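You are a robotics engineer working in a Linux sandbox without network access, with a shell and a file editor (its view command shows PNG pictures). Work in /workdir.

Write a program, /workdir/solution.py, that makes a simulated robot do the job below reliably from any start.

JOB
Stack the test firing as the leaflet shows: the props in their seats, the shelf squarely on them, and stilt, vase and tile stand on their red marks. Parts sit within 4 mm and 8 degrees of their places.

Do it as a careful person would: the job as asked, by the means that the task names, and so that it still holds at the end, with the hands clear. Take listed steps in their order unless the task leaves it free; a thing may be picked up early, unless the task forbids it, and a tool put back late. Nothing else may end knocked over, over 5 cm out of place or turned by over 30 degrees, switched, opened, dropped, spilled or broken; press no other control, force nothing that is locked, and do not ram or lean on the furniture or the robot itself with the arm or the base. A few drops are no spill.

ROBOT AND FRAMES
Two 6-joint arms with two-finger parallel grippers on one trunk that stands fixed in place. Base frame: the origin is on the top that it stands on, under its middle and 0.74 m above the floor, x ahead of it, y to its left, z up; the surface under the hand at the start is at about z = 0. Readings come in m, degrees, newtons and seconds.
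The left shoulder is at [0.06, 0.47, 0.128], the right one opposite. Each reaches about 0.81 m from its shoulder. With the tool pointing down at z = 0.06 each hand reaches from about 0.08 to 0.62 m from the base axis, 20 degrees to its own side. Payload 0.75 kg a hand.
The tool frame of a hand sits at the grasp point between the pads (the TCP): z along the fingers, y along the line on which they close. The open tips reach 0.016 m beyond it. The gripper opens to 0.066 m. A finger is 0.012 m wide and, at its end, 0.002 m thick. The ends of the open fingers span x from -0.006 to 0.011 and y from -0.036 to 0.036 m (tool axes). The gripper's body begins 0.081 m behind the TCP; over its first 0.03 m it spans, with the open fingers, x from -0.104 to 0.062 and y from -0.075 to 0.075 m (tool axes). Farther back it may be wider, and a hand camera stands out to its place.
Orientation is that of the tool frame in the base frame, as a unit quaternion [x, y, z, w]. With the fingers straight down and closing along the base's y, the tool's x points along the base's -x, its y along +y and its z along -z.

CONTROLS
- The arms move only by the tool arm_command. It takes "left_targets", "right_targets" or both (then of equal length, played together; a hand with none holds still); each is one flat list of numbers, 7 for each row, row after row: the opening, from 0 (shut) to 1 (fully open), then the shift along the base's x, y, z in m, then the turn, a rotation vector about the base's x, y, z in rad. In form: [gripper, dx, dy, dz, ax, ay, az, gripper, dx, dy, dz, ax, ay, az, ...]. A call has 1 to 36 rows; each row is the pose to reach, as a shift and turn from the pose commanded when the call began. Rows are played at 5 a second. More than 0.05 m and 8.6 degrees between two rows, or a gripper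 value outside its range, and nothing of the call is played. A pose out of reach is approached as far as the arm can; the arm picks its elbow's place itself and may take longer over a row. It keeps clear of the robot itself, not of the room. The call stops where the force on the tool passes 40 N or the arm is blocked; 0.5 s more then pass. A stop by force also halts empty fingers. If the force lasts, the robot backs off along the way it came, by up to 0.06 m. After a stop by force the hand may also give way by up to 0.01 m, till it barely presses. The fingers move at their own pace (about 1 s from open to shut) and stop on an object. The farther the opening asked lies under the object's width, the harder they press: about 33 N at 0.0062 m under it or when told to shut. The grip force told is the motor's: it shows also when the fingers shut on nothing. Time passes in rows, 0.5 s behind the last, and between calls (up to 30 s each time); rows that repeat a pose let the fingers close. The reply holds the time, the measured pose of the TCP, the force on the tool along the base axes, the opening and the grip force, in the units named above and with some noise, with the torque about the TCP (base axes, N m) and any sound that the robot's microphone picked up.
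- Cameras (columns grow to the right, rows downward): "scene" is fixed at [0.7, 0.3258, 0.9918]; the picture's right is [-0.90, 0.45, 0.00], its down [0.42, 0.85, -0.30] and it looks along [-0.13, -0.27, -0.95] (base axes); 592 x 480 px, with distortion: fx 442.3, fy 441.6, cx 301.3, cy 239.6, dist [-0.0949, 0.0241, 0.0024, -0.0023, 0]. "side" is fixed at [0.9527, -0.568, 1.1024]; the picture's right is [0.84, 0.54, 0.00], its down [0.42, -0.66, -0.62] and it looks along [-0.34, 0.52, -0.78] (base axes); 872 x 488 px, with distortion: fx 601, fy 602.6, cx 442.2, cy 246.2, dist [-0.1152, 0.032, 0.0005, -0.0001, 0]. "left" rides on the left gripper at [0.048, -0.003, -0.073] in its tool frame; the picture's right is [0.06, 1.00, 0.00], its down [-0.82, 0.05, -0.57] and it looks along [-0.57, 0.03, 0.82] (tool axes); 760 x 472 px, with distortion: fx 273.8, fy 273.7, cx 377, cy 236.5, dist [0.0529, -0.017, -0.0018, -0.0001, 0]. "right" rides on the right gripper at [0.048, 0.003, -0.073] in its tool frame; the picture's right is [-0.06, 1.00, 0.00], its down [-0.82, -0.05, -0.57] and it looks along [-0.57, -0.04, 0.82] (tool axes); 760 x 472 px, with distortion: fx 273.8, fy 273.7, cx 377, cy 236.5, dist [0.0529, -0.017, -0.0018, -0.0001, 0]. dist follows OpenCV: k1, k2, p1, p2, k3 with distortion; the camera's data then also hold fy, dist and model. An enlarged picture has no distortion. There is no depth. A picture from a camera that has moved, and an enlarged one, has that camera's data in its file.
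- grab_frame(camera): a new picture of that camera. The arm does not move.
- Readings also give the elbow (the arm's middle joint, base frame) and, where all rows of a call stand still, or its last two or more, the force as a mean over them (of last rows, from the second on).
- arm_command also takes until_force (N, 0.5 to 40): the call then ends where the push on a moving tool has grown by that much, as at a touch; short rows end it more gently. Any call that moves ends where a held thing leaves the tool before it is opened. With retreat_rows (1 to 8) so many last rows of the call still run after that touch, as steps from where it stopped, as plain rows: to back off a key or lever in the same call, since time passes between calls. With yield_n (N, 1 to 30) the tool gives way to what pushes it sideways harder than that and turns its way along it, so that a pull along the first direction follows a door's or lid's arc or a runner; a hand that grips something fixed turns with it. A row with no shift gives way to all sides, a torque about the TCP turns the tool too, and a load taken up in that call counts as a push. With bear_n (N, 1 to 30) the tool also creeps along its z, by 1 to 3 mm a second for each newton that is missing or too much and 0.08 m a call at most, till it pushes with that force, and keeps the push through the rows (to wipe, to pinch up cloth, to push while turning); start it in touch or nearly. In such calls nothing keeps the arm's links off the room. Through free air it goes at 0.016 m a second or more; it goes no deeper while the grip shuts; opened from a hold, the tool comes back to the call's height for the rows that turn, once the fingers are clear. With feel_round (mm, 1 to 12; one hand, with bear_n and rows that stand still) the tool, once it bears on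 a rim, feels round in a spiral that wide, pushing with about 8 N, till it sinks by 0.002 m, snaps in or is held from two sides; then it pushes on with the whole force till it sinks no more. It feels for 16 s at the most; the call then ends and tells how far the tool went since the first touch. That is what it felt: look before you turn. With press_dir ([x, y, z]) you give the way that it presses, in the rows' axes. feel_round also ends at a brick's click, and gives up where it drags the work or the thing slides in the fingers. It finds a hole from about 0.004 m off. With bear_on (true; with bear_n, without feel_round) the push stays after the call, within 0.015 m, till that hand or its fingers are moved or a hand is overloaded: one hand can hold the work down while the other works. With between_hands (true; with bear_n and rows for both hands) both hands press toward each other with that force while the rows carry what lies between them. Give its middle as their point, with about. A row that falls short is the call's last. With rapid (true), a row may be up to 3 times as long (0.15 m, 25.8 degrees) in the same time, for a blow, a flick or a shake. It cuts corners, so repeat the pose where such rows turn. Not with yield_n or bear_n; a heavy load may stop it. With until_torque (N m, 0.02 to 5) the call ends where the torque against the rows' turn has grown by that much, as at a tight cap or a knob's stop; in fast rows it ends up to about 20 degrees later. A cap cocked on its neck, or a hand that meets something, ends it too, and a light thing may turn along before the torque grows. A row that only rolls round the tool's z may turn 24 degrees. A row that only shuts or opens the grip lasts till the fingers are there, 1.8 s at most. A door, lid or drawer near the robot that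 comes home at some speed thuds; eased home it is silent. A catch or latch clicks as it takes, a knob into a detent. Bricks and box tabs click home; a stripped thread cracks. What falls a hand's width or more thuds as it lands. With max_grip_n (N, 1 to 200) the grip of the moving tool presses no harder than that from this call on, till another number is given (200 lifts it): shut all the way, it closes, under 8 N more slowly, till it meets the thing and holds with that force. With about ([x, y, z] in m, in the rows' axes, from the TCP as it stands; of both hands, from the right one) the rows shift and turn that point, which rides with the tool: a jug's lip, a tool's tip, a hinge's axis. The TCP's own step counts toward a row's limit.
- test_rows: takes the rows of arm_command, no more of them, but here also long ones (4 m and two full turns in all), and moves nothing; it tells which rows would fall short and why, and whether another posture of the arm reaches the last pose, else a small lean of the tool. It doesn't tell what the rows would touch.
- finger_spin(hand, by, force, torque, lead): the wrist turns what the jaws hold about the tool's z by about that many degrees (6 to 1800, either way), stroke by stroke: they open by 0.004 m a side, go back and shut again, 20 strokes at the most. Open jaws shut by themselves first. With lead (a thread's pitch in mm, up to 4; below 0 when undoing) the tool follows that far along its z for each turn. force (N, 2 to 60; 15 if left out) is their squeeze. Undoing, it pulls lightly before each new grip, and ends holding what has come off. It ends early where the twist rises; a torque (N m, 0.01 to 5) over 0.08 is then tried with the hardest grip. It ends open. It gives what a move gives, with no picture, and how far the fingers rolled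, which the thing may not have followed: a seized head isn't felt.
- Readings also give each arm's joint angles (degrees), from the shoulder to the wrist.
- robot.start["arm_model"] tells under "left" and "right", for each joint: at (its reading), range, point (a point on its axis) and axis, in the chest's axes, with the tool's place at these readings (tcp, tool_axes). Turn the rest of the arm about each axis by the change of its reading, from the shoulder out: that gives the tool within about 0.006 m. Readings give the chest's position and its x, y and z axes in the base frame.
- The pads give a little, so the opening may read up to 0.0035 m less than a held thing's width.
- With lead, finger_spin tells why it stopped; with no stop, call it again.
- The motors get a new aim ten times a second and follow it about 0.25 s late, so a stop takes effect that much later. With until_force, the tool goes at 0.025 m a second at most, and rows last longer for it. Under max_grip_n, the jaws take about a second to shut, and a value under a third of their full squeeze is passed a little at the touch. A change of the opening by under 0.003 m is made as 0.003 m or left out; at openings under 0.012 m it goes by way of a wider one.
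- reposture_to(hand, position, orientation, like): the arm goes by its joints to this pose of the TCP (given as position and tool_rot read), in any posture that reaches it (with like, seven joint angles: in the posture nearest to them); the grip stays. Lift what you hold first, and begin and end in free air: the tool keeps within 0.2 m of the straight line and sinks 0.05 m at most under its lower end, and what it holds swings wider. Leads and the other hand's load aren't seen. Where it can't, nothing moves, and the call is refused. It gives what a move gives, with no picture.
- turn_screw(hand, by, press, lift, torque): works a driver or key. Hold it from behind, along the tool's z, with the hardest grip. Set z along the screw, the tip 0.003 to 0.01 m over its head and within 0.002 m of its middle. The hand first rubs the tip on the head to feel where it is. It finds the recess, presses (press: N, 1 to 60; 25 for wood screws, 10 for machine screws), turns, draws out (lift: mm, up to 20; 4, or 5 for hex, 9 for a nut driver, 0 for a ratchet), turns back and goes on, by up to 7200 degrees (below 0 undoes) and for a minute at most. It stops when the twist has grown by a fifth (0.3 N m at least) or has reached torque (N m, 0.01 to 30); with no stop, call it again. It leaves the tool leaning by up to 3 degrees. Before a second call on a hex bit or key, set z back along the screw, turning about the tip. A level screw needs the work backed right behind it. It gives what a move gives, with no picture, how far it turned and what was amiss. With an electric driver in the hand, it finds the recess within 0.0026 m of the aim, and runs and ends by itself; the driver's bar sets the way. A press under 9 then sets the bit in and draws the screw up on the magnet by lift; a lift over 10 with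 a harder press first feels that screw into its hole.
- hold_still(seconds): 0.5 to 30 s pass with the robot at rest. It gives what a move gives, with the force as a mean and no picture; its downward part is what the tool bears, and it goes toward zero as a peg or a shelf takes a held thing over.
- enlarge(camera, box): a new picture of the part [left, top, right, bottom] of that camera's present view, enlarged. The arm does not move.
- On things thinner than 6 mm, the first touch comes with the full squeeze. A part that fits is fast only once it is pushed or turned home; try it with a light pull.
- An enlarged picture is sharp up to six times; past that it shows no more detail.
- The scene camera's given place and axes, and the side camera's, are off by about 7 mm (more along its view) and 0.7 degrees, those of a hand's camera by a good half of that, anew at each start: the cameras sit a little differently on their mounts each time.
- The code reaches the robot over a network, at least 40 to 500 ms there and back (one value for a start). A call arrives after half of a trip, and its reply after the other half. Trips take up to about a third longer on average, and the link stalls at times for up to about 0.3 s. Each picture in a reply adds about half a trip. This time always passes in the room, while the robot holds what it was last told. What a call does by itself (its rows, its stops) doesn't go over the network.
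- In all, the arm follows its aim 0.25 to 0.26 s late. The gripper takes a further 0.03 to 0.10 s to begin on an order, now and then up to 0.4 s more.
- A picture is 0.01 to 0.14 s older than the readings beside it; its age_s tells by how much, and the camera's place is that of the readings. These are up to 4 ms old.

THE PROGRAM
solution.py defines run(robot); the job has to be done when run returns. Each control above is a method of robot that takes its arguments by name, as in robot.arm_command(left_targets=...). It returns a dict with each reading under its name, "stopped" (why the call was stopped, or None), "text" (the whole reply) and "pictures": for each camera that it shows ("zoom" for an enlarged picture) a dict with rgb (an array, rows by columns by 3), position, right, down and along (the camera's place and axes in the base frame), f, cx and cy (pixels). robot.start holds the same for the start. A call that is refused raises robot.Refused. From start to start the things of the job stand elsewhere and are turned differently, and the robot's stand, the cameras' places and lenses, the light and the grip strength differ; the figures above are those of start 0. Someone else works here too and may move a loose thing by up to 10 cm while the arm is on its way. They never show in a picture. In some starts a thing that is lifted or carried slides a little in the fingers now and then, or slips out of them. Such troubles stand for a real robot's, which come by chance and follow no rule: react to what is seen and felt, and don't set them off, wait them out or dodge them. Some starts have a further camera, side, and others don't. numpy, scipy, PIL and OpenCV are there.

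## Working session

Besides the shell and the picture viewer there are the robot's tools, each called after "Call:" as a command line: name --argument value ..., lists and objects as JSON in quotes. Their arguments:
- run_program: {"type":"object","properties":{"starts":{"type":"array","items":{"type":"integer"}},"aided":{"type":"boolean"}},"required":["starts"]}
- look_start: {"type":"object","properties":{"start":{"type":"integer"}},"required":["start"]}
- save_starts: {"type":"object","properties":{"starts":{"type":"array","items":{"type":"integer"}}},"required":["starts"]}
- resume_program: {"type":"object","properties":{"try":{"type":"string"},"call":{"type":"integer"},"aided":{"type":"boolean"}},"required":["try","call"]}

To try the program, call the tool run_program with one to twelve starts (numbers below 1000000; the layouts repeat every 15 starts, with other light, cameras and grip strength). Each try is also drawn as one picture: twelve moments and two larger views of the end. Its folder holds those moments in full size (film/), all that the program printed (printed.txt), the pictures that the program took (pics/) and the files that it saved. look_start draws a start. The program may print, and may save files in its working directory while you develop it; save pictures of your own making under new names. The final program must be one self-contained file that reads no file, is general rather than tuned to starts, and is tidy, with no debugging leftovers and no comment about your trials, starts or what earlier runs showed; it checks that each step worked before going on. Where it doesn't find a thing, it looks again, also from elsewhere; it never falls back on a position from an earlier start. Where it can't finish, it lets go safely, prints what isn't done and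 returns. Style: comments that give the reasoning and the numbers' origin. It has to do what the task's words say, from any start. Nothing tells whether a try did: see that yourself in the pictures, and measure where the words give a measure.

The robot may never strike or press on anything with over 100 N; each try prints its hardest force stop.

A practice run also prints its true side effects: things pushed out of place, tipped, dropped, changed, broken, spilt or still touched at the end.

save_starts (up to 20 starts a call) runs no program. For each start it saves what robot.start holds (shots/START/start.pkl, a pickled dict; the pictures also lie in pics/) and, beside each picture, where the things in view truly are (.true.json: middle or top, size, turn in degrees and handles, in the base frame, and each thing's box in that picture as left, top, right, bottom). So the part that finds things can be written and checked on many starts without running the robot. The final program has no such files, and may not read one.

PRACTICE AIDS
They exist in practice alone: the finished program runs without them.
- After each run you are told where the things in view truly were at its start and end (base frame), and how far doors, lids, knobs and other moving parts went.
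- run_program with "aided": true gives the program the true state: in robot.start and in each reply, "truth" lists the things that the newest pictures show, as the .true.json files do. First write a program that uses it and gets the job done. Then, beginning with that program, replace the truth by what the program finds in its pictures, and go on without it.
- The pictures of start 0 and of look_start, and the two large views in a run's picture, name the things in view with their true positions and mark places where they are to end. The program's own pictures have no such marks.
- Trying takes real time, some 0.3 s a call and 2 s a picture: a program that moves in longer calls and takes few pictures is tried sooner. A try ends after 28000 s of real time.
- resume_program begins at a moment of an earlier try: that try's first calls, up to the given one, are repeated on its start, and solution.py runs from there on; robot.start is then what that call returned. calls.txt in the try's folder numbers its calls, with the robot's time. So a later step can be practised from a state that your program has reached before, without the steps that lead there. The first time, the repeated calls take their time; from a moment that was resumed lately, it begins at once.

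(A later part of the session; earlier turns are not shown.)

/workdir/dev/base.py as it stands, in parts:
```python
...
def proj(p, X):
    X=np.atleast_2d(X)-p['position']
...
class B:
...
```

View /workdir/v/a.png

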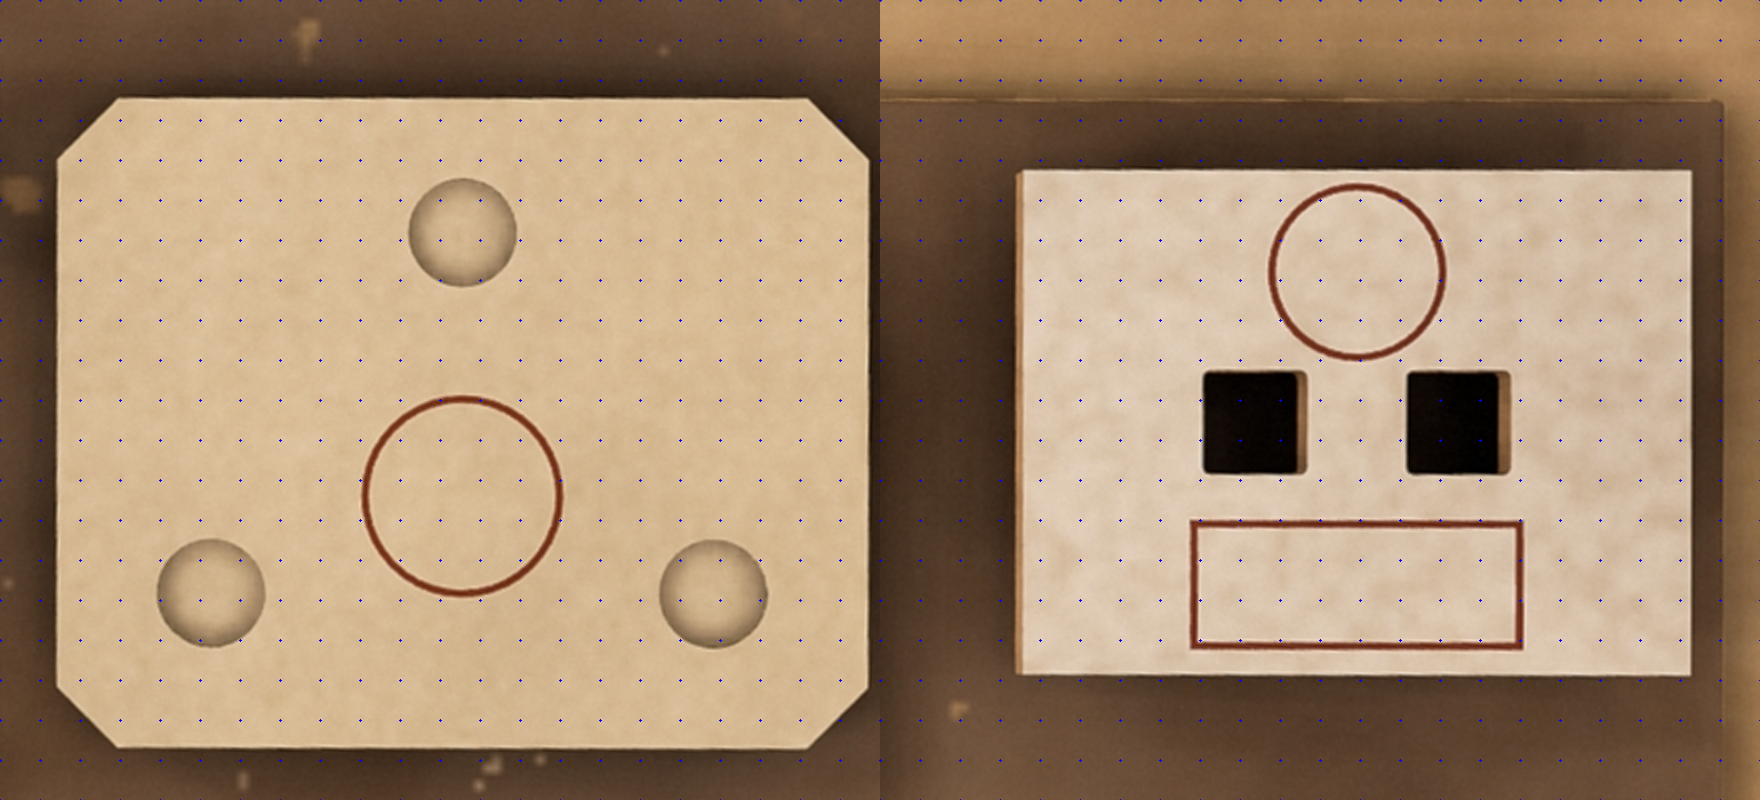

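View /workdir/v/b.png

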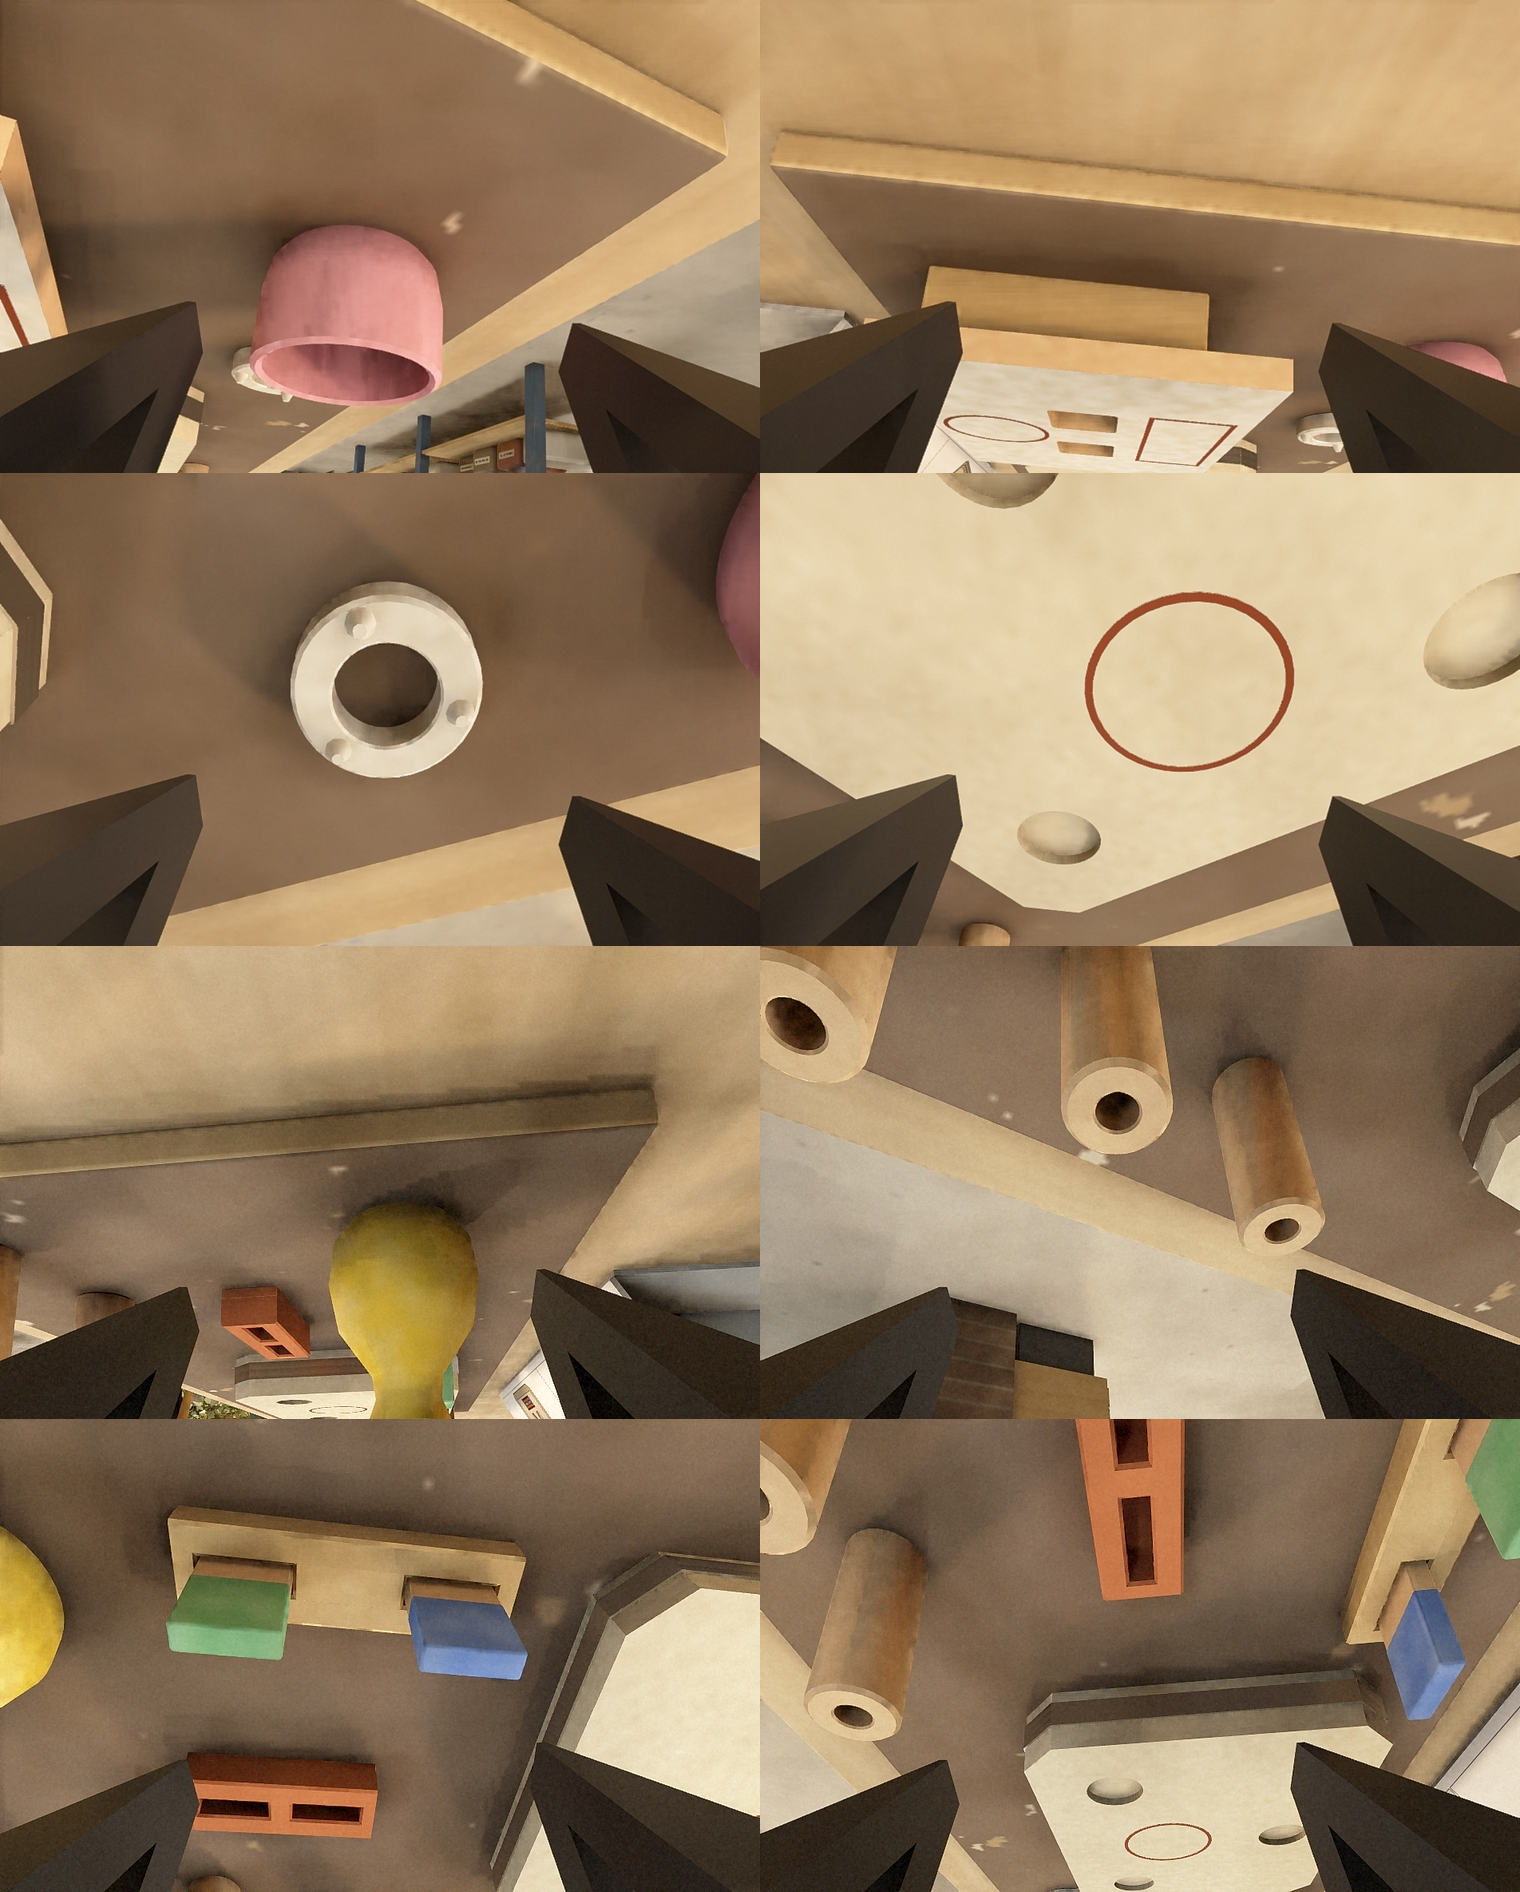

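```bash
mkdir -p /workdir/src; cd /workdir/src; cat > a_head.py <<'EOF'
"""Stack the test firing: stilt, bowl, props, shelf, vase, tile stand and tiles."""
import itertools

import cv2
import numpy as np
from scipy.spatial import ConvexHull
from scipy.spatial.transform import Rotation

MM = 1e-3
DEG = np.pi / 180
UP = np.array([0.0, 0.0, 1.0])


# ---------------------------------------------------------------------------
# Poses are 4 x 4 matrices, in metres.
# ---------------------------------------------------------------------------
def pose(p=(0, 0, 0), R=None):
    T = np.eye(4)
    T[:3, 3] = p
    if R is not None:
        T[:3, :3] = R
    return T


def inv(T):
    return pose(-T[:3, :3].T @ T[:3, 3], T[:3, :3].T)


def apply(T, points):
    return np.asarray(points) @ T[:3, :3].T + T[:3, 3]


def turn(rotvec):
    return Rotation.from_rotvec(rotvec).as_matrix()


def rotvec(R):
    return Rotation.from_matrix(R).as_rotvec()


def rot_y(a):
    c, s = np.cos(a), np.sin(a)
    return np.array([[c, 0, s], [0, 1, 0], [-s, 0, c]])


def rot_z(a):
    c, s = np.cos(a), np.sin(a)
    return np.array([[c, -s, 0], [s, c, 0], [0, 0, 1]])


def nudged(T, step):
    """T shifted by step[:3] and turned about its own origin by step[3:]."""
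    return pose(T[:3, 3] + step[:3], turn(step[3:]) @ T[:3, :3])


def step_between(A, B):
    """The step that nudges A onto B."""
    return np.r_[B[:3, 3] - A[:3, 3], rotvec(B[:3, :3] @ A[:3, :3].T)]


def shifted(T, shift):
    return pose(T[:3, 3] + shift, T[:3, :3])


def yaw_of(T):
    return np.arctan2(T[1, 0] - T[0, 1], T[0, 0] + T[1, 1])


def lean_of(T):
    return np.arccos(np.clip(T[2, 2], -1, 1))


def wrap(a, period=2 * np.pi):
    return (a + period / 2) % period - period / 2


def norm(v):
    return np.linalg.norm(v, axis=-1)


EOF
cat > b_shapes.py <<'EOF'
# ---------------------------------------------------------------------------
# Shapes. Sizes are in mm, measured in enlarged pictures of the parts. Each
# shape has its origin in the middle of its foot.
# ---------------------------------------------------------------------------
# Typical RGB of each surface. Only the way the colour changes across an edge
# is used, so the light and a camera's colour cast matter little.
PAINTS = dict(
    table=(205, 170, 120), board=(108, 82, 63), wood=(190, 155, 100),
    slab=(222, 205, 162), slab_side=(165, 148, 115), band=(55, 48, 42),
    seat=(175, 155, 118), red=(135, 58, 36), wash=(228, 218, 200),
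    clay=(210, 165, 112), clay_side=(178, 128, 80), hole=(60, 42, 28),
    stilt=(222, 210, 188), stilt_side=(175, 160, 135), pink=(205, 105, 110),
    pink_inside=(115, 48, 58), yellow=(205, 165, 35), brick=(175, 78, 44),
    slot=(60, 22, 13), green=(95, 155, 95), blue=(85, 110, 180),
    black=(25, 22, 20))
PAINT_NAMES = list(PAINTS)
PAINT_RGB = np.array(list(PAINTS.values()), float)
MARK_WIDTH = 1.6 * MM


def circle(r, x=0, y=0, n=32):
    a = np.arange(n) * 2 * np.pi / n
    return np.c_[x + r * np.cos(a), y + r * np.sin(a)]


def oblong(half_x, half_y, x=0, y=0, cut=0):
    """An anticlockwise outline, with its corners cut off if asked."""
    if cut:
        half = [(half_x, half_y - cut), (half_x - cut, half_y),
                (cut - half_x, half_y), (-half_x, half_y - cut)]
    else:
        half = [(half_x, half_y), (-half_x, half_y)]
    return np.r_[np.array(half), -np.array(half)] + (x, y)


def at_height(outline, z):
    return np.c_[outline, np.full(len(outline), z)]


class Shape:
    """A mesh of painted triangles, with the red lines drawn on it."""

    def __init__(self):
        self.points, self.faces, self.paints, self.lifts = [], [], [], []
        self.marks = np.zeros((0, 2, 3))

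    def _add(self, points, faces, paint, lift=0.0):
        self.faces += [np.add(face, len(self.points)) for face in faces]
        self.points += list(np.asarray(points) * MM)
        self.paints += [PAINT_NAMES.index(paint)] * len(faces)
        self.lifts += [lift] * len(faces)

    def loft(self, rings, paints):
        """A solid through (outline, z) rings; paints run from foot to top."""
        n, first = len(rings[0][0]), len(self.points)
        self.points += list(np.vstack([at_height(*ring) for ring in rings]) * MM)
        start = first - len(self.points)
        fan = np.array([(0, i, i + 1) for i in range(1, n - 1)])
        band = np.array([face for i in range(n) for j in [(i + 1) % n]
                         for face in ((i, j, j + n), (i, j + n, i + n))])
        none = np.zeros((0, 3))
        self._add(none, fan[:, ::-1] + start, paints[0])
        for k in range(len(rings) - 1):
            self._add(none, band + start + k * n, paints[k])
        self._add(none, fan + start + (len(rings) - 1) * n, paints[-1])
        return self

    def lathe(self, profile, paints, x=0, y=0, n=32):
        return self.loft([(circle(r, x, y, n), z) for r, z in profile], paints)

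    def block(self, outline, low, high, side, top):
        return self.loft([(outline, low), (outline, high)], [side, top])

    def hull(self, points, paint):
        points = np.array(points, float)
        hull = ConvexHull(points)
        a, b, c = points[hull.simplices].transpose(1, 0, 2)
        outward = (np.cross(b - a, c - a) * hull.equations[:, :3]).sum(1) > 0
        self._add(points, np.where(outward[:, None], hull.simplices,
                                   hull.simplices[:, ::-1]), paint)
        return self

    def opening(self, outline, z, paint):
        """A recess, drawn as a dark patch that shows through the top face."""
        fan = [(0, i, i + 1) for i in range(1, len(outline) - 1)]
        self._add(at_height(outline, z), fan, paint, lift=1.5 * MM)
        return self

    def mark(self, outline, z):
        line = at_height(outline, z) * MM
        self.marks = np.r_[self.marks, np.stack([line, np.roll(line, -1, 0)], 1)]
        return self

    def done(self):
        self.points, self.faces = np.array(self.points), np.array(self.faces)
        self.paints, self.lifts = np.array(self.paints), np.array(self.lifts)
        a, b, c = self.points[self.faces].transpose(1, 0, 2)
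        self.normals = np.cross(b - a, c - a)
        sides = {}
        for k, face in enumerate(self.faces.tolist()):
            for i, j in zip(face, face[1:] + face[:1]):
                sides.setdefault((min(i, j), max(i, j)), []).append(k)
        self.edges = np.array(list(sides))
        self.sides = np.array([(s[0], s[-1]) for s in sides.values()])
        self.low, self.high = self.points.min(0), self.points.max(0)
        self.middle = (self.low + self.high) / 2
        self.radius = norm(self.points - self.middle).max()
        return self


#DIMS
D = dict(seat_r=13.4, seat_a=-47, seat_b=42, seat_y=62, ring_x=18, ring_r=24, slab_cut=15, band_lo=6, band_hi=21, band_out=0.8,
 slab_hx=80, slab_hy=100,
 sh_hx=62, sh_hy=82, sh_cx=-37, sh_cr=21, sh_rx=40, sh_rhx=15.2, sh_rhy=40.2, hole_y=25, hole_hx=12.6, hole_hy=12.7,
 prop_r=12, prop_c=1.2, prop_bore=4.8,
 st_r=20.5, st_h=8, st_in=11.5, st_sp=16,
 b0=19, b1=24, b2=27, b3=27.3, b4=26.5, bin=24,
 v0=15, v1=21, v2=24.5, v3=24, v4=17, v5=10, v6=9.5, v7=12.5, vin=6,
 sd_hx=13, sd_hy=37, sl_y=17, sl_hx=4.5, sl_hy=14, 
 t_hx=3.5, t_hy=13, t_dip=19, t_c=0.8,
 rk_hx=13, rk_hy=50, rk_h=15, bd_hx=140, bd_hy=340, bd_x=20,
 f_ax=6.5, f_bx=-4.5, f_t=2, f_ax2=22, f_bx2=-18, f_in2=3, f_t2=17, f_z=16, f_in=0)


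def make_shapes(D):
    globals().update({})
    g = type('G', (), D)
    S = {}
    S['table'] = Shape().block(oblong(400, 600, -200), -20, -12, 'table', 'table').done()
    S['board'] = Shape().block(oblong(g.bd_hx, g.bd_hy), -12, 0, 'wood', 'board').done()
    o, ob = oblong(g.slab_hx, g.slab_hy, cut=g.slab_cut), oblong(g.slab_hx + g.band_out, g.slab_hy + g.band_out, cut=g.slab_cut + 0.5)
    s = Shape().loft([(o, 0), (o, g.band_lo), (ob, g.band_lo), (ob, g.band_hi), (o, g.band_hi), (o, 30)],
                     ['slab_side', 'band', 'band', 'band', 'slab_side', 'slab'])
    for x, y in ((g.seat_a, 0), (g.seat_b, -g.seat_y), (g.seat_b, g.seat_y)):
        s.opening(circle(g.seat_r, x, y), 30, 'seat')
    S['slab'] = s.mark(circle(g.ring_r, g.ring_x, n=48), 30).done()
    s = Shape().block(oblong(g.sh_hx, g.sh_hy), 0, 10, 'clay', 'wash')
    for y in (-g.hole_y, g.hole_y):
        s.opening(oblong(g.hole_hx, g.hole_hy, 0, y, cut=1.5), 10, 'hole')
    S['shelf'] = s.mark(circle(g.sh_cr, g.sh_cx, n=48), 10).mark(oblong(g.sh_rhx, g.sh_rhy, g.sh_rx), 10).done()
    r, c = g.prop_r, g.prop_c
    S['prop'] = Shape().lathe([(r - c, 0), (r, c), (r, 64 - c), (r - c, 64)], ['clay_side'] * 2 + ['clay'] * 2).opening(circle(g.prop_bore, n=20), 64, 'hole').done()
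    s = Shape().lathe([(g.st_r, 0), (g.st_r, g.st_h), (g.st_in, g.st_h), (g.st_in, 0), (g.st_r, 0)], ['stilt_side', 'stilt', 'stilt_side', 'stilt_side'])
    S['stilt'] = s.done()
    S['bowl'] = Shape().lathe([(g.b0, 0), (g.b1, 5), (g.b2, 13), (g.b3, 24), (g.b4, 36), (g.bin, 36), (g.bin, 13), (g.b0 - 2, 4)], ['pink'] * 5 + ['pink_inside'] * 3).done()
    S['vase'] = Shape().lathe([(g.v0, 0), (g.v1, 8), (g.v2, 20), (g.v3, 30), (g.v4, 44), (g.v5, 54), (g.v6, 62), (g.v7, 68), (g.v7, 70)], ['yellow'] * 9).done()
    s = Shape().block(oblong(g.sd_hx, g.sd_hy), 0, 18, 'brick', 'brick')
    for y in (-g.sl_y, g.sl_y):
        s.opening(oblong(g.sl_hx, g.sl_hy, 0, y), 17.3, 'slot')
    S['stand'] = s.done()
    o, oc = oblong(g.t_hx, g.t_hy), oblong(g.t_hx - g.t_c, g.t_hy - g.t_c)
    for c in ('green', 'blue'):
        S[c] = Shape().loft([(o, 0), (o, g.t_dip), (o, 50 - g.t_c), (oc, 50)], ['clay_side', c, c, c]).done()
    S['rack'] = Shape().block(oblong(g.rk_hx, g.rk_hy), 0, g.rk_h, 'wood', 'wood').done()
    for sgn in (-1, 1):
        P = [(x, y, z) for xs, ys, z in (((g.f_ax, g.f_bx), (g.f_in, g.f_in + g.f_t), g.f_z), ((g.f_ax2, g.f_bx2), (g.f_in2, g.f_in2 + g.f_t2), -30)) for x in xs for y in ys]
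        P = np.array(P).reshape(2, 2, 2, 3) * (1, sgn, 1)
        order = [(0, 0), (0, 1), (1, 1), (1, 0)][::sgn]
        S['finger%d' % sgn] = Shape().loft([(np.array([P[k][i][:2] for i in order]), P[k][0, 0, 2]) for k in (1, 0)], ['black', 'black']).done()
    return S


EOF
cat > c_vision.py <<'EOF'
# ---------------------------------------------------------------------------
# Seeing: the shapes' edges are drawn into a picture, the real edges are sought
# beside them, and camera and things are moved till the two agree.
# ---------------------------------------------------------------------------
# Brightness, red against green and yellow against blue. The two hues count
# double, since shade changes them less than it changes brightness.
OPPONENT = np.array([[0.33, 0.34, 0.33], [1.2, -1.2, 0], [0.6, 0.6, -1.2]], np.float32)
PAINT_HUES = PAINT_RGB @ OPPONENT.T


class Thing:
    def __init__(self, name, shape, T):
        self.name, self.shape, self.T = name, shape, T

    @property
    def p(self):
        return self.T[:3, 3]


class Picture:
    """A picture with its lens. Camera axes: x right, y down, z along."""

    def __init__(self, data):
        self.rgb = data["rgb"]
        self.size = np.array(self.rgb.shape[1::-1])
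        self.f = np.array([data["f"], data.get("fy", data["f"])])
        self.centre = np.array([data["cx"], data["cy"]])
        self.dist = np.array(data.get("dist", np.zeros(5)), float)
        axes = np.c_[data["right"], data["down"], data["along"]]
        self.told = pose(data["position"], Rotation.from_matrix(axes).as_matrix())
        self.hues = cv2.GaussianBlur(self.rgb.astype(np.float32) @ OPPONENT.T, (0, 0), 0.7)

    def pixels(self, points):
        depth = np.maximum(points[..., 2], 1e-4)
        x, y = points[..., 0] / depth, points[..., 1] / depth
        k1, k2, p1, p2, _ = self.dist
        r2 = np.minimum(x * x + y * y, 3.0)  # the lens model ends at the corners
        gain = 1 + k1 * r2 + k2 * r2 * r2
        bent = np.stack([x * gain + 2 * p1 * x * y + p2 * (r2 + 2 * x * x),
                         y * gain + p1 * (r2 + 2 * y * y) + 2 * p2 * x * y], -1)
        return bent * self.f + self.centre

    def rays(self, pixels):
        rays = np.c_[(pixels - self.centre) / self.f, np.ones(len(pixels))]
        for _ in range(6):
            rays[:, :2] += (pixels - self.pixels(rays)) / self.f
        return rays

    def holds(self, pixels, margin=0):
        return ((pixels >= margin) & (pixels <= self.size - 1 - margin)).all(-1)


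def cast(things, camera, rays):
    """Depth, thing and paint that each ray meets first (-1 for none)."""
    depth = np.full(len(rays), np.inf)
    owner, paint = np.full(len(rays), -1), np.full(len(rays), -1)
    units = rays / norm(rays)[:, None]
    for k, thing in enumerate(things):
        shape, T = thing.shape, inv(camera) @ thing.T
        middle = apply(T, shape.middle)
        near = np.flatnonzero(norm(np.cross(units, middle)) < shape.radius)
        corners = apply(T, shape.points)[shape.faces]
        front = np.flatnonzero(np.linalg.det(corners) < -1e-13)
        if not len(near) or not len(front):
            continue
        # A ray meets a triangle where it is a positive mix of the corners.
        unmix = np.linalg.inv(corners[front]).transpose(2, 1, 0).astype(np.float32)
        mix = rays[near].astype(np.float32) @ unmix
        with np.errstate(divide="ignore"):
            reach = np.where(mix.min(0) >= 0, 1 / mix.sum(0), np.inf)
        face = (reach - shape.lifts[front].astype(np.float32) * 3).argmin(1)
        reach = reach[np.arange(len(near)), face]
        wins = reach < depth[near]
        depth[near[wins]], owner[near[wins]] = reach[wins], k
        paint[near[wins]] = shape.paints[front[face[wins]]]
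    return depth, owner, paint


class Edges:
    """Points along the visible edges of some things in one picture."""

    def __init__(self, picture, camera, things, wanted, spacing=5.0):
        self.picture, self.things = picture, things
        rows = [self._sample(k, camera, spacing)
                for k, thing in enumerate(things) if thing in wanted]
        self.owner, self.local, self.along, self.is_mark, self.source = map(np.concatenate, zip(*rows))
        points, pixels, normals = self.place(camera)
        aside = [picture.rays(pixels + side * normals) for side in (-2, 2)]
        found = cast(things, camera, np.vstack([points / points[:, 2:], *aside]))
        depth, owner, paint = (a.reshape(3, -1) for a in found)
        hidden = depth[0] < points[:, 2] - 3 * MM
        hidden |= ((owner != self.owner) & (depth < points[:, 2] - 6 * MM)).any(0)
        before = np.where(self.is_mark, PAINT_NAMES.index("red"), paint[1])
        self.change = PAINT_HUES[paint[2]] - PAINT_HUES[before]
        self._keep(~hidden & (paint[1:] >= 0).all(0) & (norm(self.change) > 15))

    def _sample(self, k, camera, spacing):
        shape, T = self.things[k].shape, inv(camera) @ self.things[k].T
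        front = ((inv(T)[:3, 3] - shape.points[shape.faces[:, 0]]) * shape.normals).sum(1) > 0
        a, b = shape.sides.T
        shows = (front[a] != front[b]) | (
            front[a] & ((a == b) | (shape.paints[a] != shape.paints[b])))
        lines = np.r_[shape.points[shape.edges[shows]], shape.marks]
        # Short pieces keep the spacing even along lines that run toward the lens.
        count = np.ceil(norm(lines[:, 1] - lines[:, 0]) / (4 * MM) + 1e-6).astype(int)
        line = np.repeat(np.arange(len(lines)), count)
        nth = np.arange(len(line)) - np.repeat(np.cumsum(count) - count, count)
        piece = (lines[line, 1] - lines[line, 0]) / count[line, None]
        start = lines[line, 0] + piece * nth[:, None]
        ends = apply(T, np.stack([start, start + piece], 1))
        pixels = self.picture.pixels(ends)
        seen = (ends[..., 2] > 0.02).all(1) & self.picture.holds(pixels, 6).any(1)
        run = np.r_[0, np.cumsum(norm(pixels[:, 1] - pixels[:, 0]) * seen)]
        stops = np.arange(spacing / 2, run[-1], spacing)
        i = np.searchsorted(run, stops, "right") - 1
        part = (stops - run[i]) / (run[i + 1] - run[i])
        local = start[i] + piece[i] * part[:, None]
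        ok = self.picture.holds(self.picture.pixels(apply(T, local)), 6)
        i, local = i[ok], local[ok]
        source = np.c_[np.r_[np.flatnonzero(shows), len(shape.edges) + np.arange(len(shape.marks))][line[i]], (nth[i] + part[ok]) / count[line[i]]]  #DEV
        return (np.full(len(i), k), local, piece[i] / norm(piece[i])[:, None],
                line[i] >= shows.sum(), source)

    def _keep(self, which):
        for name in ("owner", "local", "along", "is_mark", "change", "source"):
            setattr(self, name, getattr(self, name)[which])

    def place(self, camera):
        """The points in the camera's axes, their pixels and the edges' normals."""
        T = (inv(camera) @ np.array([thing.T for thing in self.things]))[self.owner]
        points = np.einsum("nij,nj->ni", T[:, :3, :3], self.local) + T[:, :3, 3]
        ahead = points + np.einsum("nij,nj->ni", T[:, :3, :3], self.along) * 1e-4
        pixels = self.picture.pixels(points)
        tangents = self.picture.pixels(ahead) - pixels
        tangents /= norm(tangents)[:, None] + 1e-12
        return points, pixels, tangents[:, ::-1] * (1, -1)

    def search(self, camera, reach):
        """Find the real edge within `reach` pixels of each point."""
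        points, pixels, normals = self.place(camera)
        if not len(points):
            self.found, self.weight = pixels, np.zeros(0)
            return
        offsets = np.arange(-reach - 0.5, reach + 0.6, 0.5)
        tangents = normals[:, ::-1] * (-1, 1)

        def slope(offset):
            line = pixels[:, None] + offset[..., None] * normals[:, None]
            total = 0
            for sign, t in itertools.product((-1, 1), (-1.5, 0, 1.5)):
                at = (line + 0.75 * sign * normals[:, None] + t * tangents[:, None]).astype(np.float32)
                total = total + sign * cv2.remap(self.picture.hues, at[..., 0], at[..., 1],
                                                 cv2.INTER_LINEAR, borderMode=cv2.BORDER_REPLICATE)
            return total / 4.5

        # A red line is two opposite edges, one line's width apart.
        half = np.maximum(0.4 * MARK_WIDTH * self.picture.f[0] / points[:, 2], 1.0) * self.is_mark
        step = slope(offsets + half[:, None])
        step = np.where(self.is_mark[:, None, None], (step - slope(offsets - half[:, None])) / 2, step)
        size = norm(step) + 1e-6
        agree = (step * self.change[:, None]).sum(2) / size / norm(self.change)[:, None]
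        # Between like colours, shade decides which side is the brighter.
        agree = np.where(norm(self.change)[:, None] < 45, np.maximum(agree, 0.6), agree)
        score = size * np.clip(1.5 * agree, 0, 1)
        left, mid, right = score[:, :-2], score[:, 1:-1], score[:, 2:]
        peaks = np.where((mid > left) & (mid >= right), mid, 0)
        best = (np.sqrt(peaks) * np.exp(-0.5 * (offsets[1:-1] / reach) ** 2)).argmax(1)
        rows = np.arange(len(best))
        left, mid, right, peak = (a[rows, best] for a in (left, mid, right, peaks))
        fine = np.clip(0.5 * (right - left) / np.maximum(2 * mid - left - right, 1e-6), -1, 1)
        self.found = pixels + (offsets[1:-1][best] + 0.5 * fine)[:, None] * normals
        # Grain gives slopes of about 2 a pixel, a clear edge 10 or more.
        self.weight = np.clip((peak - 2.5) / 7.5, 0, 1)

    def misses(self, camera):
        _, pixels, normals = self.place(camera)
        return ((self.found - pixels) * normals).sum(1)


def fit(pictures, camera, camera_doubt, things, doubts, reaches=(8, 5, 3, 2), riders=()):
    """Move the camera and the things in `doubts` till their edges match.

    A doubt is six standard deviations (shift, turn) that hold a pose near its
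    first guess; None holds a thing fixed. Riders move with the camera. Returns
    the camera, the share of each thing's edge points that were confirmed, and
    their number.
    """
    free = [thing for thing, doubt in doubts.items() if doubt is not None]
    stiffness = np.concatenate([camera_doubt] + [doubts[thing] for thing in free]) ** -2.0
    moved = np.zeros(len(stiffness))
    rides = np.array([thing in riders for thing in things])
    for n, reach in enumerate(reaches):
        if n % 2 == 0:
            views = [Edges(picture, camera, things, doubts) for picture in pictures]
        zooms = [view.picture.f[0] / pictures[0].f[0] for view in views]
        for view, zoom in zip(views, zooms):
            view.search(camera, max(2.5, round(reach * zoom ** (reach > 2.5))))
        for _ in range(3):
            H, g = np.diag(stiffness), -stiffness * moved
            for view, zoom in zip(views, zooms):
                points, pixels, normals = view.place(camera)
                miss = ((view.found - pixels) * normals).sum(1)
                scale = 0.35 * reach * zoom ** (reach > 2.5)
                # Neighbouring points err together, so each counts as 1.5 px of noise.
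                weight = view.weight / (1 + (miss / scale) ** 2) ** 2 / 1.5 ** 2
                pull = np.c_[normals, -(normals * points[:, :2]).sum(1) / points[:, 2]]
                pull = (pull * view.picture.f[0] / points[:, 2:]) @ camera[:3, :3].T
                world = apply(camera, points)
                J = np.zeros((len(miss), len(moved)))
                J[:, :6] = -np.c_[pull, np.cross(world - camera[:3, 3], pull)] * ~rides[view.owner, None]
                for k, thing in enumerate(free, 1):
                    mine = view.owner == things.index(thing)
                    J[mine, 6 * k:6 * k + 6] = np.c_[pull[mine], np.cross(world[mine] - thing.p, pull[mine])]
                H += J.T @ (J * weight[:, None])
                g += J.T @ (miss * weight)
            step = np.linalg.solve(H, g)
            moved += step
            for k, thing in enumerate(free, 1):
                thing.T = nudged(thing.T, step[6 * k:6 * k + 6])
            before, camera = camera, nudged(camera, step[:6])
            for thing in riders:
                thing.T = camera @ inv(before) @ thing.T
    owner = np.concatenate([view.owner for view in views])
    good = np.concatenate([(np.abs(view.misses(camera)) < 1.3) & (view.weight > 0.1) for view in views])
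    for k, thing in enumerate(things):
        thing.points = int((owner == k).sum())
        thing.share = good[owner == k].sum() / max(thing.points, 1)
    spread = np.sqrt(np.diag(np.linalg.inv(H))).reshape(-1, 6)
    for thing, sigma in zip(free, spread[1:]):
        thing.spread = sigma
    fit.views, fit.spread = views, spread[0]  #DEV
    return camera


def align(picture, camera, things, wanted, reach, rolls=(0,), shrink=2):
    """The shift in pixels and the roll that best lay the edges on a picture."""
    edges = Edges(picture, camera, things, wanted, spacing=8.0)
    _, pixels, normals = edges.place(camera)
    if len(pixels) < 10:
        return np.zeros(2), 0.0, 0.0
    small = cv2.GaussianBlur(picture.hues, (0, 0), 0.8 * shrink)[::shrink, ::shrink]
    slopes = np.dstack([cv2.Sobel(small, -1, 1, 0), cv2.Sobel(small, -1, 0, 1)]) / 8
    slopes /= norm(slopes)[..., None] + 6  # so that no one strong edge decides
    pad = int(reach / shrink)
    slopes = np.pad(slopes, ((2 * pad, 2 * pad), (2 * pad, 2 * pad), (0, 0)))
    windows = np.lib.stride_tricks.sliding_window_view(slopes, (2 * pad + 1, 2 * pad + 1), (0, 1))
    steps = ~edges.is_mark
    unit = edges.change / norm(edges.change)[:, None]
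    expect = (normals[:, :, None] * unit[:, None]).reshape(-1, 6)[steps].astype(np.float32)
    best = (-np.inf,)
    for roll in rolls:
        at = (pixels[steps] - picture.centre) @ rot_z(roll)[:2, :2].T + picture.centre
        at = np.clip(np.rint(at / shrink).astype(int) + pad, 0, np.array(windows.shape[1::-1]) - 1)
        score = sum(np.tensordot(e, windows[v, u], 1) for e, (u, v) in zip(expect, at)) / len(at)
        v, u = np.unravel_index(score.argmax(), score.shape)
        best = max(best, (score[v, u], (u - pad) * shrink, (v - pad) * shrink, roll))
    return np.array(best[1:3], float), best[3], best[0]


EOF
python3 - <<'EOF'
s=open('/workdir/src/b_shapes.py').read()
s=s.replace('''        self._add(none, fan[:, ::-1] + start, paints[0])
        for k in range(len(rings) - 1):
            self._add(none, band + start + k * n, paints[k])
        self._add(none, fan + start + (len(rings) - 1) * n, paints[-1])
''','''        for k in range(len(rings) - 1):
            self._add(none, band + start + k * n, paints[k])
        if len(paints) == len(rings):  # a closed ring has one paint less and no caps
            self._add(none, fan[:, ::-1] + start, paints[0])
            self._add(none, fan + start + (len(rings) - 1) * n, paints[-1])
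''')
open('/workdir/src/b_shapes.py','w').write(s)
EOF
cd ../dev; cat > vis.py <<'EOF'
import sys,pickle,time,json
from util import *
for f in ('a_head','b_shapes','c_vision'): exec(open(f'/workdir/src/{f}.py').read())
np.set_printoptions(precision=2,suppress=True,linewidth=170)
def world(S,dy=0):
    P=dict(table=(.455,.09,.012),board=(.455,.09,.012),slab=(.435,.09,.012),shelf=(.4,.325,.042),prop1=(.54,-.205,.012),prop2=(.528,-.143,.012),prop3=(.54,-.081,.012),stilt=(.54,.25,.012),bowl=(.54,.345,.012),vase=(.385,-.2,.012),stand=(.457,-.11,.012),blue=(.37,-.06,.017),green=(.37,-.12,.017),rack=(.37,-.09,.012))
    return [Thing(n,S[n.rstrip('123')],pose(np.add(p,(0,dy,0)))) for n,p in P.items()]
def overlay(view,camera,scale=1,found=True):
    im=cv2.resize(view.picture.rgb,None,fx=scale,fy=scale,interpolation=cv2.INTER_CUBIC)
    _,px,n=view.place(camera); m=view.misses(camera) if hasattr(view,'found') else np.zeros(len(px))
    w=getattr(view,'weight',np.ones(len(px)))
    for p,mm,ww,nn in zip(px,m,w,n):
        c=(0,255,0) if abs(mm)<1.3 and ww>0.1 else ((255,0,0) if ww>0.1 else (0,120,255))
        q=((p+0.5)*scale-0.5)
        cv2.circle(im,tuple((q*16).astype(int)),14,c,-1,cv2.LINE_AA,4)
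    return im
def tool_of(r,h): return pose(r[h+'_position'],Rotation.from_quat(r[h+'_tool_rot']).as_matrix())
def fingers(S,T,w): return [Thing('finger%d'%s,S['finger%d'%s],T@pose((0,s*w/2,0))) for s in (-1,1)]
def swing(picture,camera,shift,roll):
    return camera@pose(R=turn([shift[1]/picture.f[1],-shift[0]/picture.f[0],0])@rot_z(-roll)) 
EOF
cat > t1.py <<'EOF'
exec(open('vis.py').read())
S=make_shapes(D); out={}
for st in (7,4,6):
  L={e['name']:e for e in pickle.load(open(f'../runs/010_start{st}/log.pkl','rb'))}
  ims=[]
  for n,e in L.items():
    if n.endswith('_z') or n in('scene','side'): continue
    t0=time.time(); W=world(S); pic=Picture(e['pic']); cam=pic.told; h=n.split('_')[0]; want={t:None for t in W[1:]}; riders=[]
    if h in('left','right'):
        T=tool_of(e['r'],h); riders=fingers(S,T,e['r'][h+'_grip_width'])
        sh,roll,sc=align(pic,cam,W+riders,want,44,np.arange(-6,7,1.5)*DEG)
        c2=swing(pic,cam,sh,roll)
        for f in riders: f.T=c2@inv(cam)@f.T
        cam=fit([pic],c2,np.r_[[10*MM]*3,[4*DEG]*3],W+riders,want,(20,14,10,7,5,3,2,2),riders)
        Tt=cam@inv(pic.told)@T; d=step_between(T,Tt)
    else:
        sh,roll,sc=align(pic,cam,W,want,70)
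        cam=fit([pic],swing(pic,cam,sh,roll),np.r_[[7*MM]*3,[1*DEG]*3],W,want,(12,8,5,3,2,2)); d=step_between(pic.told,cam)
    out[st,n]=cam
    if h in('left','right'): print(st,n.ljust(16),sh,round(roll/DEG,1),round(sc,2),d[:3]/MM,d[3:]/DEG,' '.join(f'{t.name}:{t.share:.2f}' for t in W if t.points>20),round(time.time()-t0,1))
    ims.append(overlay(fit.views[0],cam))
  sheet(ims[10:],3,f'../v/a{st}.png',0.8); sheet(ims[:10],2,f'../v/b{st}.png')
pickle.dump(out,open('cams.pkl','wb'))
EOF
python3 t1.py
```

```text
7 left_bowlside    [4. 8.] 3.0 0.53 [-2.96 -2.54 -3.16] [0.1  2.81 0.98] board:0.76 shelf:0.96 bowl:0.61 0.3
7 left_shelfside   [2. 4.] 3.0 0.55 [-3.44 -0.54 -1.8 ] [0.63 3.12 1.15] board:0.67 slab:0.72 shelf:0.98 0.3
7 left_bowl        [-2.  4.] 0.0 0.46 [-0.46 -0.22 -0.61] [1.17 1.04 2.39] board:0.77 slab:0.82 stilt:0.53 bowl:0.34 0.2
7 left_stilt       [-6.  4.] 1.5 0.51 [-1.57  0.26 -1.42] [ 0.91 -0.12  2.72] board:0.67 slab:0.60 stilt:0.54 bowl:0.29 0.3
7 left_shelf       [-10.   2.] 0.0 0.43 [ 0.1   0.33 -0.48] [1.79 0.51 2.55] board:0.70 slab:0.57 shelf:0.97 stilt:0.46 bowl:0.68 0.4
7 left_slab        [-20.   8.] 1.5 0.41 [-0.25  2.3  -2.57] [0.87 0.45 2.48] board:0.93 slab:1.00 prop3:0.91 stilt:0.71 vase:0.24 blue:0.60 green:0.62 rack:0.94 0.3
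7 left_slab2       [-2. 12.] 1.5 0.6 [-2.1   2.44 -4.66] [1.2  1.45 1.84] board:0.72 slab:1.00 prop2:0.82 prop3:0.94 stand:0.83 0.3
7 left_slabf       [ 0. -2.] 1.5 0.42 [ 2.55 -0.62 -2.24] [1.18 1.65 1.61] board:0.34 slab:0.98 shelf:1.00 stilt:0.00 blue:0.83 rack:0.71 0.3
7 left_slabf2      [ 0. -6.] 1.5 0.42 [ 3.7   0.33 -2.02] [1.77 1.06 2.25] board:0.51 slab:0.98 shelf:1.00 stilt:0.00 bowl:0.35 0.4
7 right_vaseside   [  8. -14.] 0.0 0.29 [ 4.08 -1.73  7.66] [ 1.71  0.18 -1.72] board:0.49 slab:0.58 shelf:0.20 prop1:0.08 vase:0.20 stand:0.46 0.3
7 right_propside   [  6. -20.] -3.0 0.25 [ 3.03 -2.7  11.23] [ 1.13  1.02 -1.59] board:0.34 slab:0.47 prop1:0.42 prop2:0.33 vase:0.08 0.3
7 right_props      [-12.   8.] -1.5 0.22 [-12.63  -8.42   3.78] [ 2.17  0.83 -0.83] board:0.97 slab:0.87 prop1:0.60 prop2:0.62 prop3:0.86 bowl:0.87 0.3
7 right_vase       [-8. 20.] -3.0 0.13 [-6.97  2.23 -0.97] [-1.49  3.48 -0.77] board:0.46 slab:0.02 shelf:0.03 prop2:0.31 prop3:0.16 stilt:0.00 bowl:0.00 vase:0.42 stand:0.31 rack:0.57 0.5
7 right_tiles      [-14.  32.] -1.5 0.22 [-3.89 -1.78 -3.98] [ 4.05  6.95 -0.49] board:0.38 slab:0.54 prop2:0.04 prop3:0.11 stilt:0.00 bowl:0.00 vase:0.11 stand:0.24 blue:0.42 green:0.31 rack:0.03 0.5
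7 right_stand      [ -4. -14.] -1.5 0.31 [ -2.59 -14.67   6.83] [ 3.04  0.85 -0.88] board:0.62 slab:0.82 shelf:0.93 prop2:0.63 prop3:0.75 bowl:0.96 stand:0.57 blue:0.89 green:0.98 rack:0.80 0.4
7 right_slab       [2. 2.] -3.0 0.34 [ -8.75 -13.24   2.19] [ 1.86  1.21 -1.1 ] board:0.71 slab:0.90 shelf:1.00 stilt:0.60 bowl:0.73 0.3
7 right_slabf      [8. 4.] 3.0 0.21 [ 6.89 -1.94 18.09] [ 2.02  2.06 -0.51] board:0.38 slab:0.98 prop3:0.11 stand:0.90 blue:1.00 rack:0.66 0.4
7 right_standf     [22. 20.] -1.5 0.2 [-11.77  12.45  -9.21] [ 2.47  1.85 -0.91] board:0.32 slab:0.34 prop1:0.00 prop3:0.17 vase:0.06 stand:0.21 blue:0.41 rack:0.00 0.4
4 left_bowlside    [ 4. 18.] 6.0 0.27 [-2.18  6.29  1.06] [2.3  4.47 1.03] board:0.50 slab:0.31 shelf:0.18 bowl:0.14 0.6
4 left_shelfside   [-14.  18.] 1.5 0.31 [-6.24  7.83 -3.02] [1.94 1.17 0.2 ] board:0.80 slab:0.80 shelf:0.98 0.6
4 left_bowl        [0. 8.] 0.0 0.56 [-3.27  1.36 -1.24] [-0.09 -0.14 -0.13] board:0.20 slab:0.70 stilt:0.86 bowl:0.73 0.3
4 left_stilt       [8. 2.] -1.5 0.41 [-6.4   1.71  2.41] [ 0.6  -1.47  0.74] board:0.44 slab:0.65 stilt:0.47 bowl:0.40 0.3
4 left_shelf       [-4. -2.] 0.0 0.49 [-5.35  0.2   2.97] [ 1.09 -1.36  0.51] board:0.74 slab:0.57 shelf:0.97 stilt:0.51 bowl:0.76 0.5
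4 left_slab        [6. 4.] -1.5 0.35 [-7.03  1.17 -0.26] [ 0.56 -1.4   0.34] board:0.99 slab:1.00 prop3:0.79 vase:0.06 blue:0.59 rack:0.95 0.3
4 left_slab2       [0. 8.] 0.0 0.59 [-5.34  4.03 -2.99] [ 1.36 -0.95  0.56] board:0.68 slab:1.00 prop2:0.93 prop3:1.00 stand:0.93 0.3
4 left_slabf       [0. 0.] 1.5 0.51 [-2.92 -3.58  1.87] [ 1.1  -1.74  0.89] board:0.38 slab:0.99 shelf:1.00 stilt:0.00 blue:0.86 rack:0.70 0.3
4 left_slabf2      [2. 2.] 1.5 0.58 [-2.77 -4.79  0.86] [ 1.17 -2.03  1.13] board:0.60 slab:1.00 shelf:1.00 stilt:0.35 bowl:0.40 0.4
4 right_vaseside   [-20.   8.] 1.5 0.44 [-10.27   3.23  -3.53] [-1.49  0.63  2.39] board:0.90 slab:0.69 prop1:0.54 vase:0.29 stand:0.82 0.3
4 right_propside   [-22.   8.] 1.5 0.43 [-10.6    5.95  -4.73] [-1.71 -0.    1.14] board:0.82 slab:0.59 shelf:0.63 prop1:0.95 prop2:0.83 vase:0.32 0.3
4 right_props      [-6.  2.] 1.5 0.4 [-0.33  6.66 -1.99] [-2.01 -0.52  0.9 ] board:0.74 slab:0.81 prop1:0.40 prop2:0.54 prop3:0.89 stilt:0.18 bowl:0.00 0.4
4 right_vase       [2. 2.] 3.0 0.33 [-0.76  3.36 -1.03] [-2.11 -0.78  0.67] board:0.71 slab:0.54 shelf:0.01 prop2:0.88 prop3:0.88 stilt:0.00 bowl:0.00 vase:0.07 stand:0.99 rack:0.78 0.5
4 right_tiles      [-2. -6.] 0.0 0.36 [ 3.33  5.67 -0.55] [-1.65 -1.38  0.56] board:0.64 slab:0.59 prop2:1.00 prop3:0.94 stilt:0.00 bowl:0.00 vase:0.13 stand:0.96 blue:0.95 green:1.00 rack:0.81 0.5
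4 right_stand      [-10.  10.] 0.0 0.55 [-5.61  1.7  -4.1 ] [-2.25 -0.33  1.24] board:0.56 slab:0.81 shelf:0.96 prop2:0.45 prop3:0.73 bowl:0.92 stand:0.77 blue:0.86 green:0.42 rack:0.79 0.5
4 right_slab       [-8.  4.] 1.5 0.58 [-3.62  6.36 -2.76] [-1.72 -1.16  0.87] board:0.70 slab:0.96 stilt:0.52 bowl:0.97 0.3
4 right_slabf      [-14.   0.] 0.0 0.37 [ 3.58  0.48 -7.17] [-1.81 -1.4   0.91] board:0.34 slab:0.98 prop3:0.25 stand:0.91 blue:0.93 rack:0.76 0.4
4 right_standf     [-10. -12.] 3.0 0.35 [ 5.26 -1.04 -4.82] [-2.06 -0.61  0.98] board:0.89 slab:0.80 prop1:0.52 prop2:0.37 prop3:0.63 vase:0.07 stand:0.93 blue:0.50 rack:0.94 0.4
6 left_bowlside    [-2. -6.] -1.5 0.51 [ 1.04 -0.38  2.14] [-0.55 -2.18 -0.15] board:0.83 slab:0.69 shelf:0.91 bowl:0.52 0.5
6 left_shelfside   [ 0. -6.] -1.5 0.48 [-1.59 -1.87  1.03] [-0.72 -2.18 -0.09] board:0.71 slab:0.76 shelf:0.95 0.6
6 left_bowl        [ 2. -4.] 0.0 0.44 [ 3.79  0.1  -1.37] [-1.23 -1.09 -1.62] board:0.77 slab:0.71 stilt:0.57 bowl:0.31 0.3
6 left_stilt       [ 2. -4.] 0.0 0.44 [ 1.9  -1.63 -0.77] [-1.22 -1.57 -1.16] board:0.74 slab:0.49 stilt:0.43 bowl:0.53 0.4
6 left_shelf       [ 4. -2.] 0.0 0.54 [ 1.81 -0.33 -3.77] [-1.56 -1.27 -1.22] board:0.81 slab:0.57 shelf:0.99 stilt:0.43 bowl:0.54 0.7
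6 left_slab        [ 8. -6.] 0.0 0.49 [ 1.26 -3.06 -0.  ] [-1.65 -0.96 -1.39] board:0.95 slab:0.99 prop2:0.82 prop3:0.82 blue:0.64 rack:1.00 0.3
6 left_slab2       [  4. -10.] -1.5 0.61 [-0.54 -3.97  2.22] [-1.74 -1.5  -0.82] board:0.68 slab:1.00 prop2:0.79 prop3:0.89 stand:0.86 0.3
6 left_slabf       [ 2. -4.] 0.0 0.45 [-2.37  3.56 -2.85] [-0.52 -1.52 -0.63] board:0.32 slab:0.98 shelf:1.00 stilt:0.15 rack:0.77 0.3
6 left_slabf2      [2. 0.] -1.5 0.57 [-2.25  3.35 -3.12] [-0.9  -1.15 -1.03] board:0.62 slab:0.99 shelf:1.00 stilt:0.51 bowl:0.55 0.4
6 right_vaseside   [-12. -16.] 3.0 0.26 [3.03 4.95 1.92] [2.39 0.62 4.98] board:0.82 slab:0.69 shelf:0.61 prop1:0.58 vase:0.22 stand:0.79 0.3
6 right_propside   [-18.  -8.] 3.0 0.38 [1.66 1.97 1.09] [1.13 0.35 4.85] board:0.96 slab:0.76 shelf:0.70 prop1:0.65 prop2:0.61 vase:0.29 0.4
6 right_props      [14. 22.] 3.0 0.3 [  5.93 -10.27  -8.32] [-3.31  2.4   3.32] board:0.74 slab:0.78 prop1:0.67 prop2:0.60 prop3:0.63 stilt:0.12 bowl:0.00 stand:0.96 0.3
6 right_vase       [ 8. 18.] 4.5 0.37 [  3.52 -12.95  -1.72] [-2.23  3.18  3.47] board:0.84 slab:0.65 shelf:0.31 prop1:0.88 prop2:0.80 prop3:0.91 stilt:0.29 vase:0.17 stand:0.93 0.5
6 right_tiles      [36.  6.] 3.0 0.25 [  6.85 -15.42  -4.1 ] [-3.89  2.31  2.87] board:0.71 slab:0.62 prop2:0.70 prop3:0.97 stilt:0.00 vase:0.17 stand:0.94 blue:0.98 green:0.93 rack:0.91 0.5
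6 right_stand      [-10.  14.] 1.5 0.31 [ 4.17 -6.61 -4.68] [-1.22  1.85  4.92] board:0.67 slab:0.86 shelf:0.95 prop2:0.46 prop3:0.66 bowl:0.92 stand:0.76 blue:0.76 green:0.43 rack:0.69 0.5
6 right_slab       [ 6. 22.] 3.0 0.37 [  9.62 -10.88 -10.26] [-4.06  0.74  3.1 ] board:0.71 slab:0.92 stilt:0.54 bowl:0.91 0.3
6 right_slabf      [ -2. -14.] 4.5 0.42 [ 0.62 -5.6  -5.52] [-2.22  0.45  5.31] board:0.30 slab:1.00 prop3:0.56 stand:0.91 blue:0.69 rack:0.82 0.3
6 right_standf     [  4. -18.] 4.5 0.38 [ 0.09 -5.36 -3.58] [-1.56  1.96  5.16] board:0.89 slab:0.77 prop1:0.64 prop2:0.64 prop3:0.62 vase:0.08 stand:0.89 blue:0.59 rack:1.00 0.4
```

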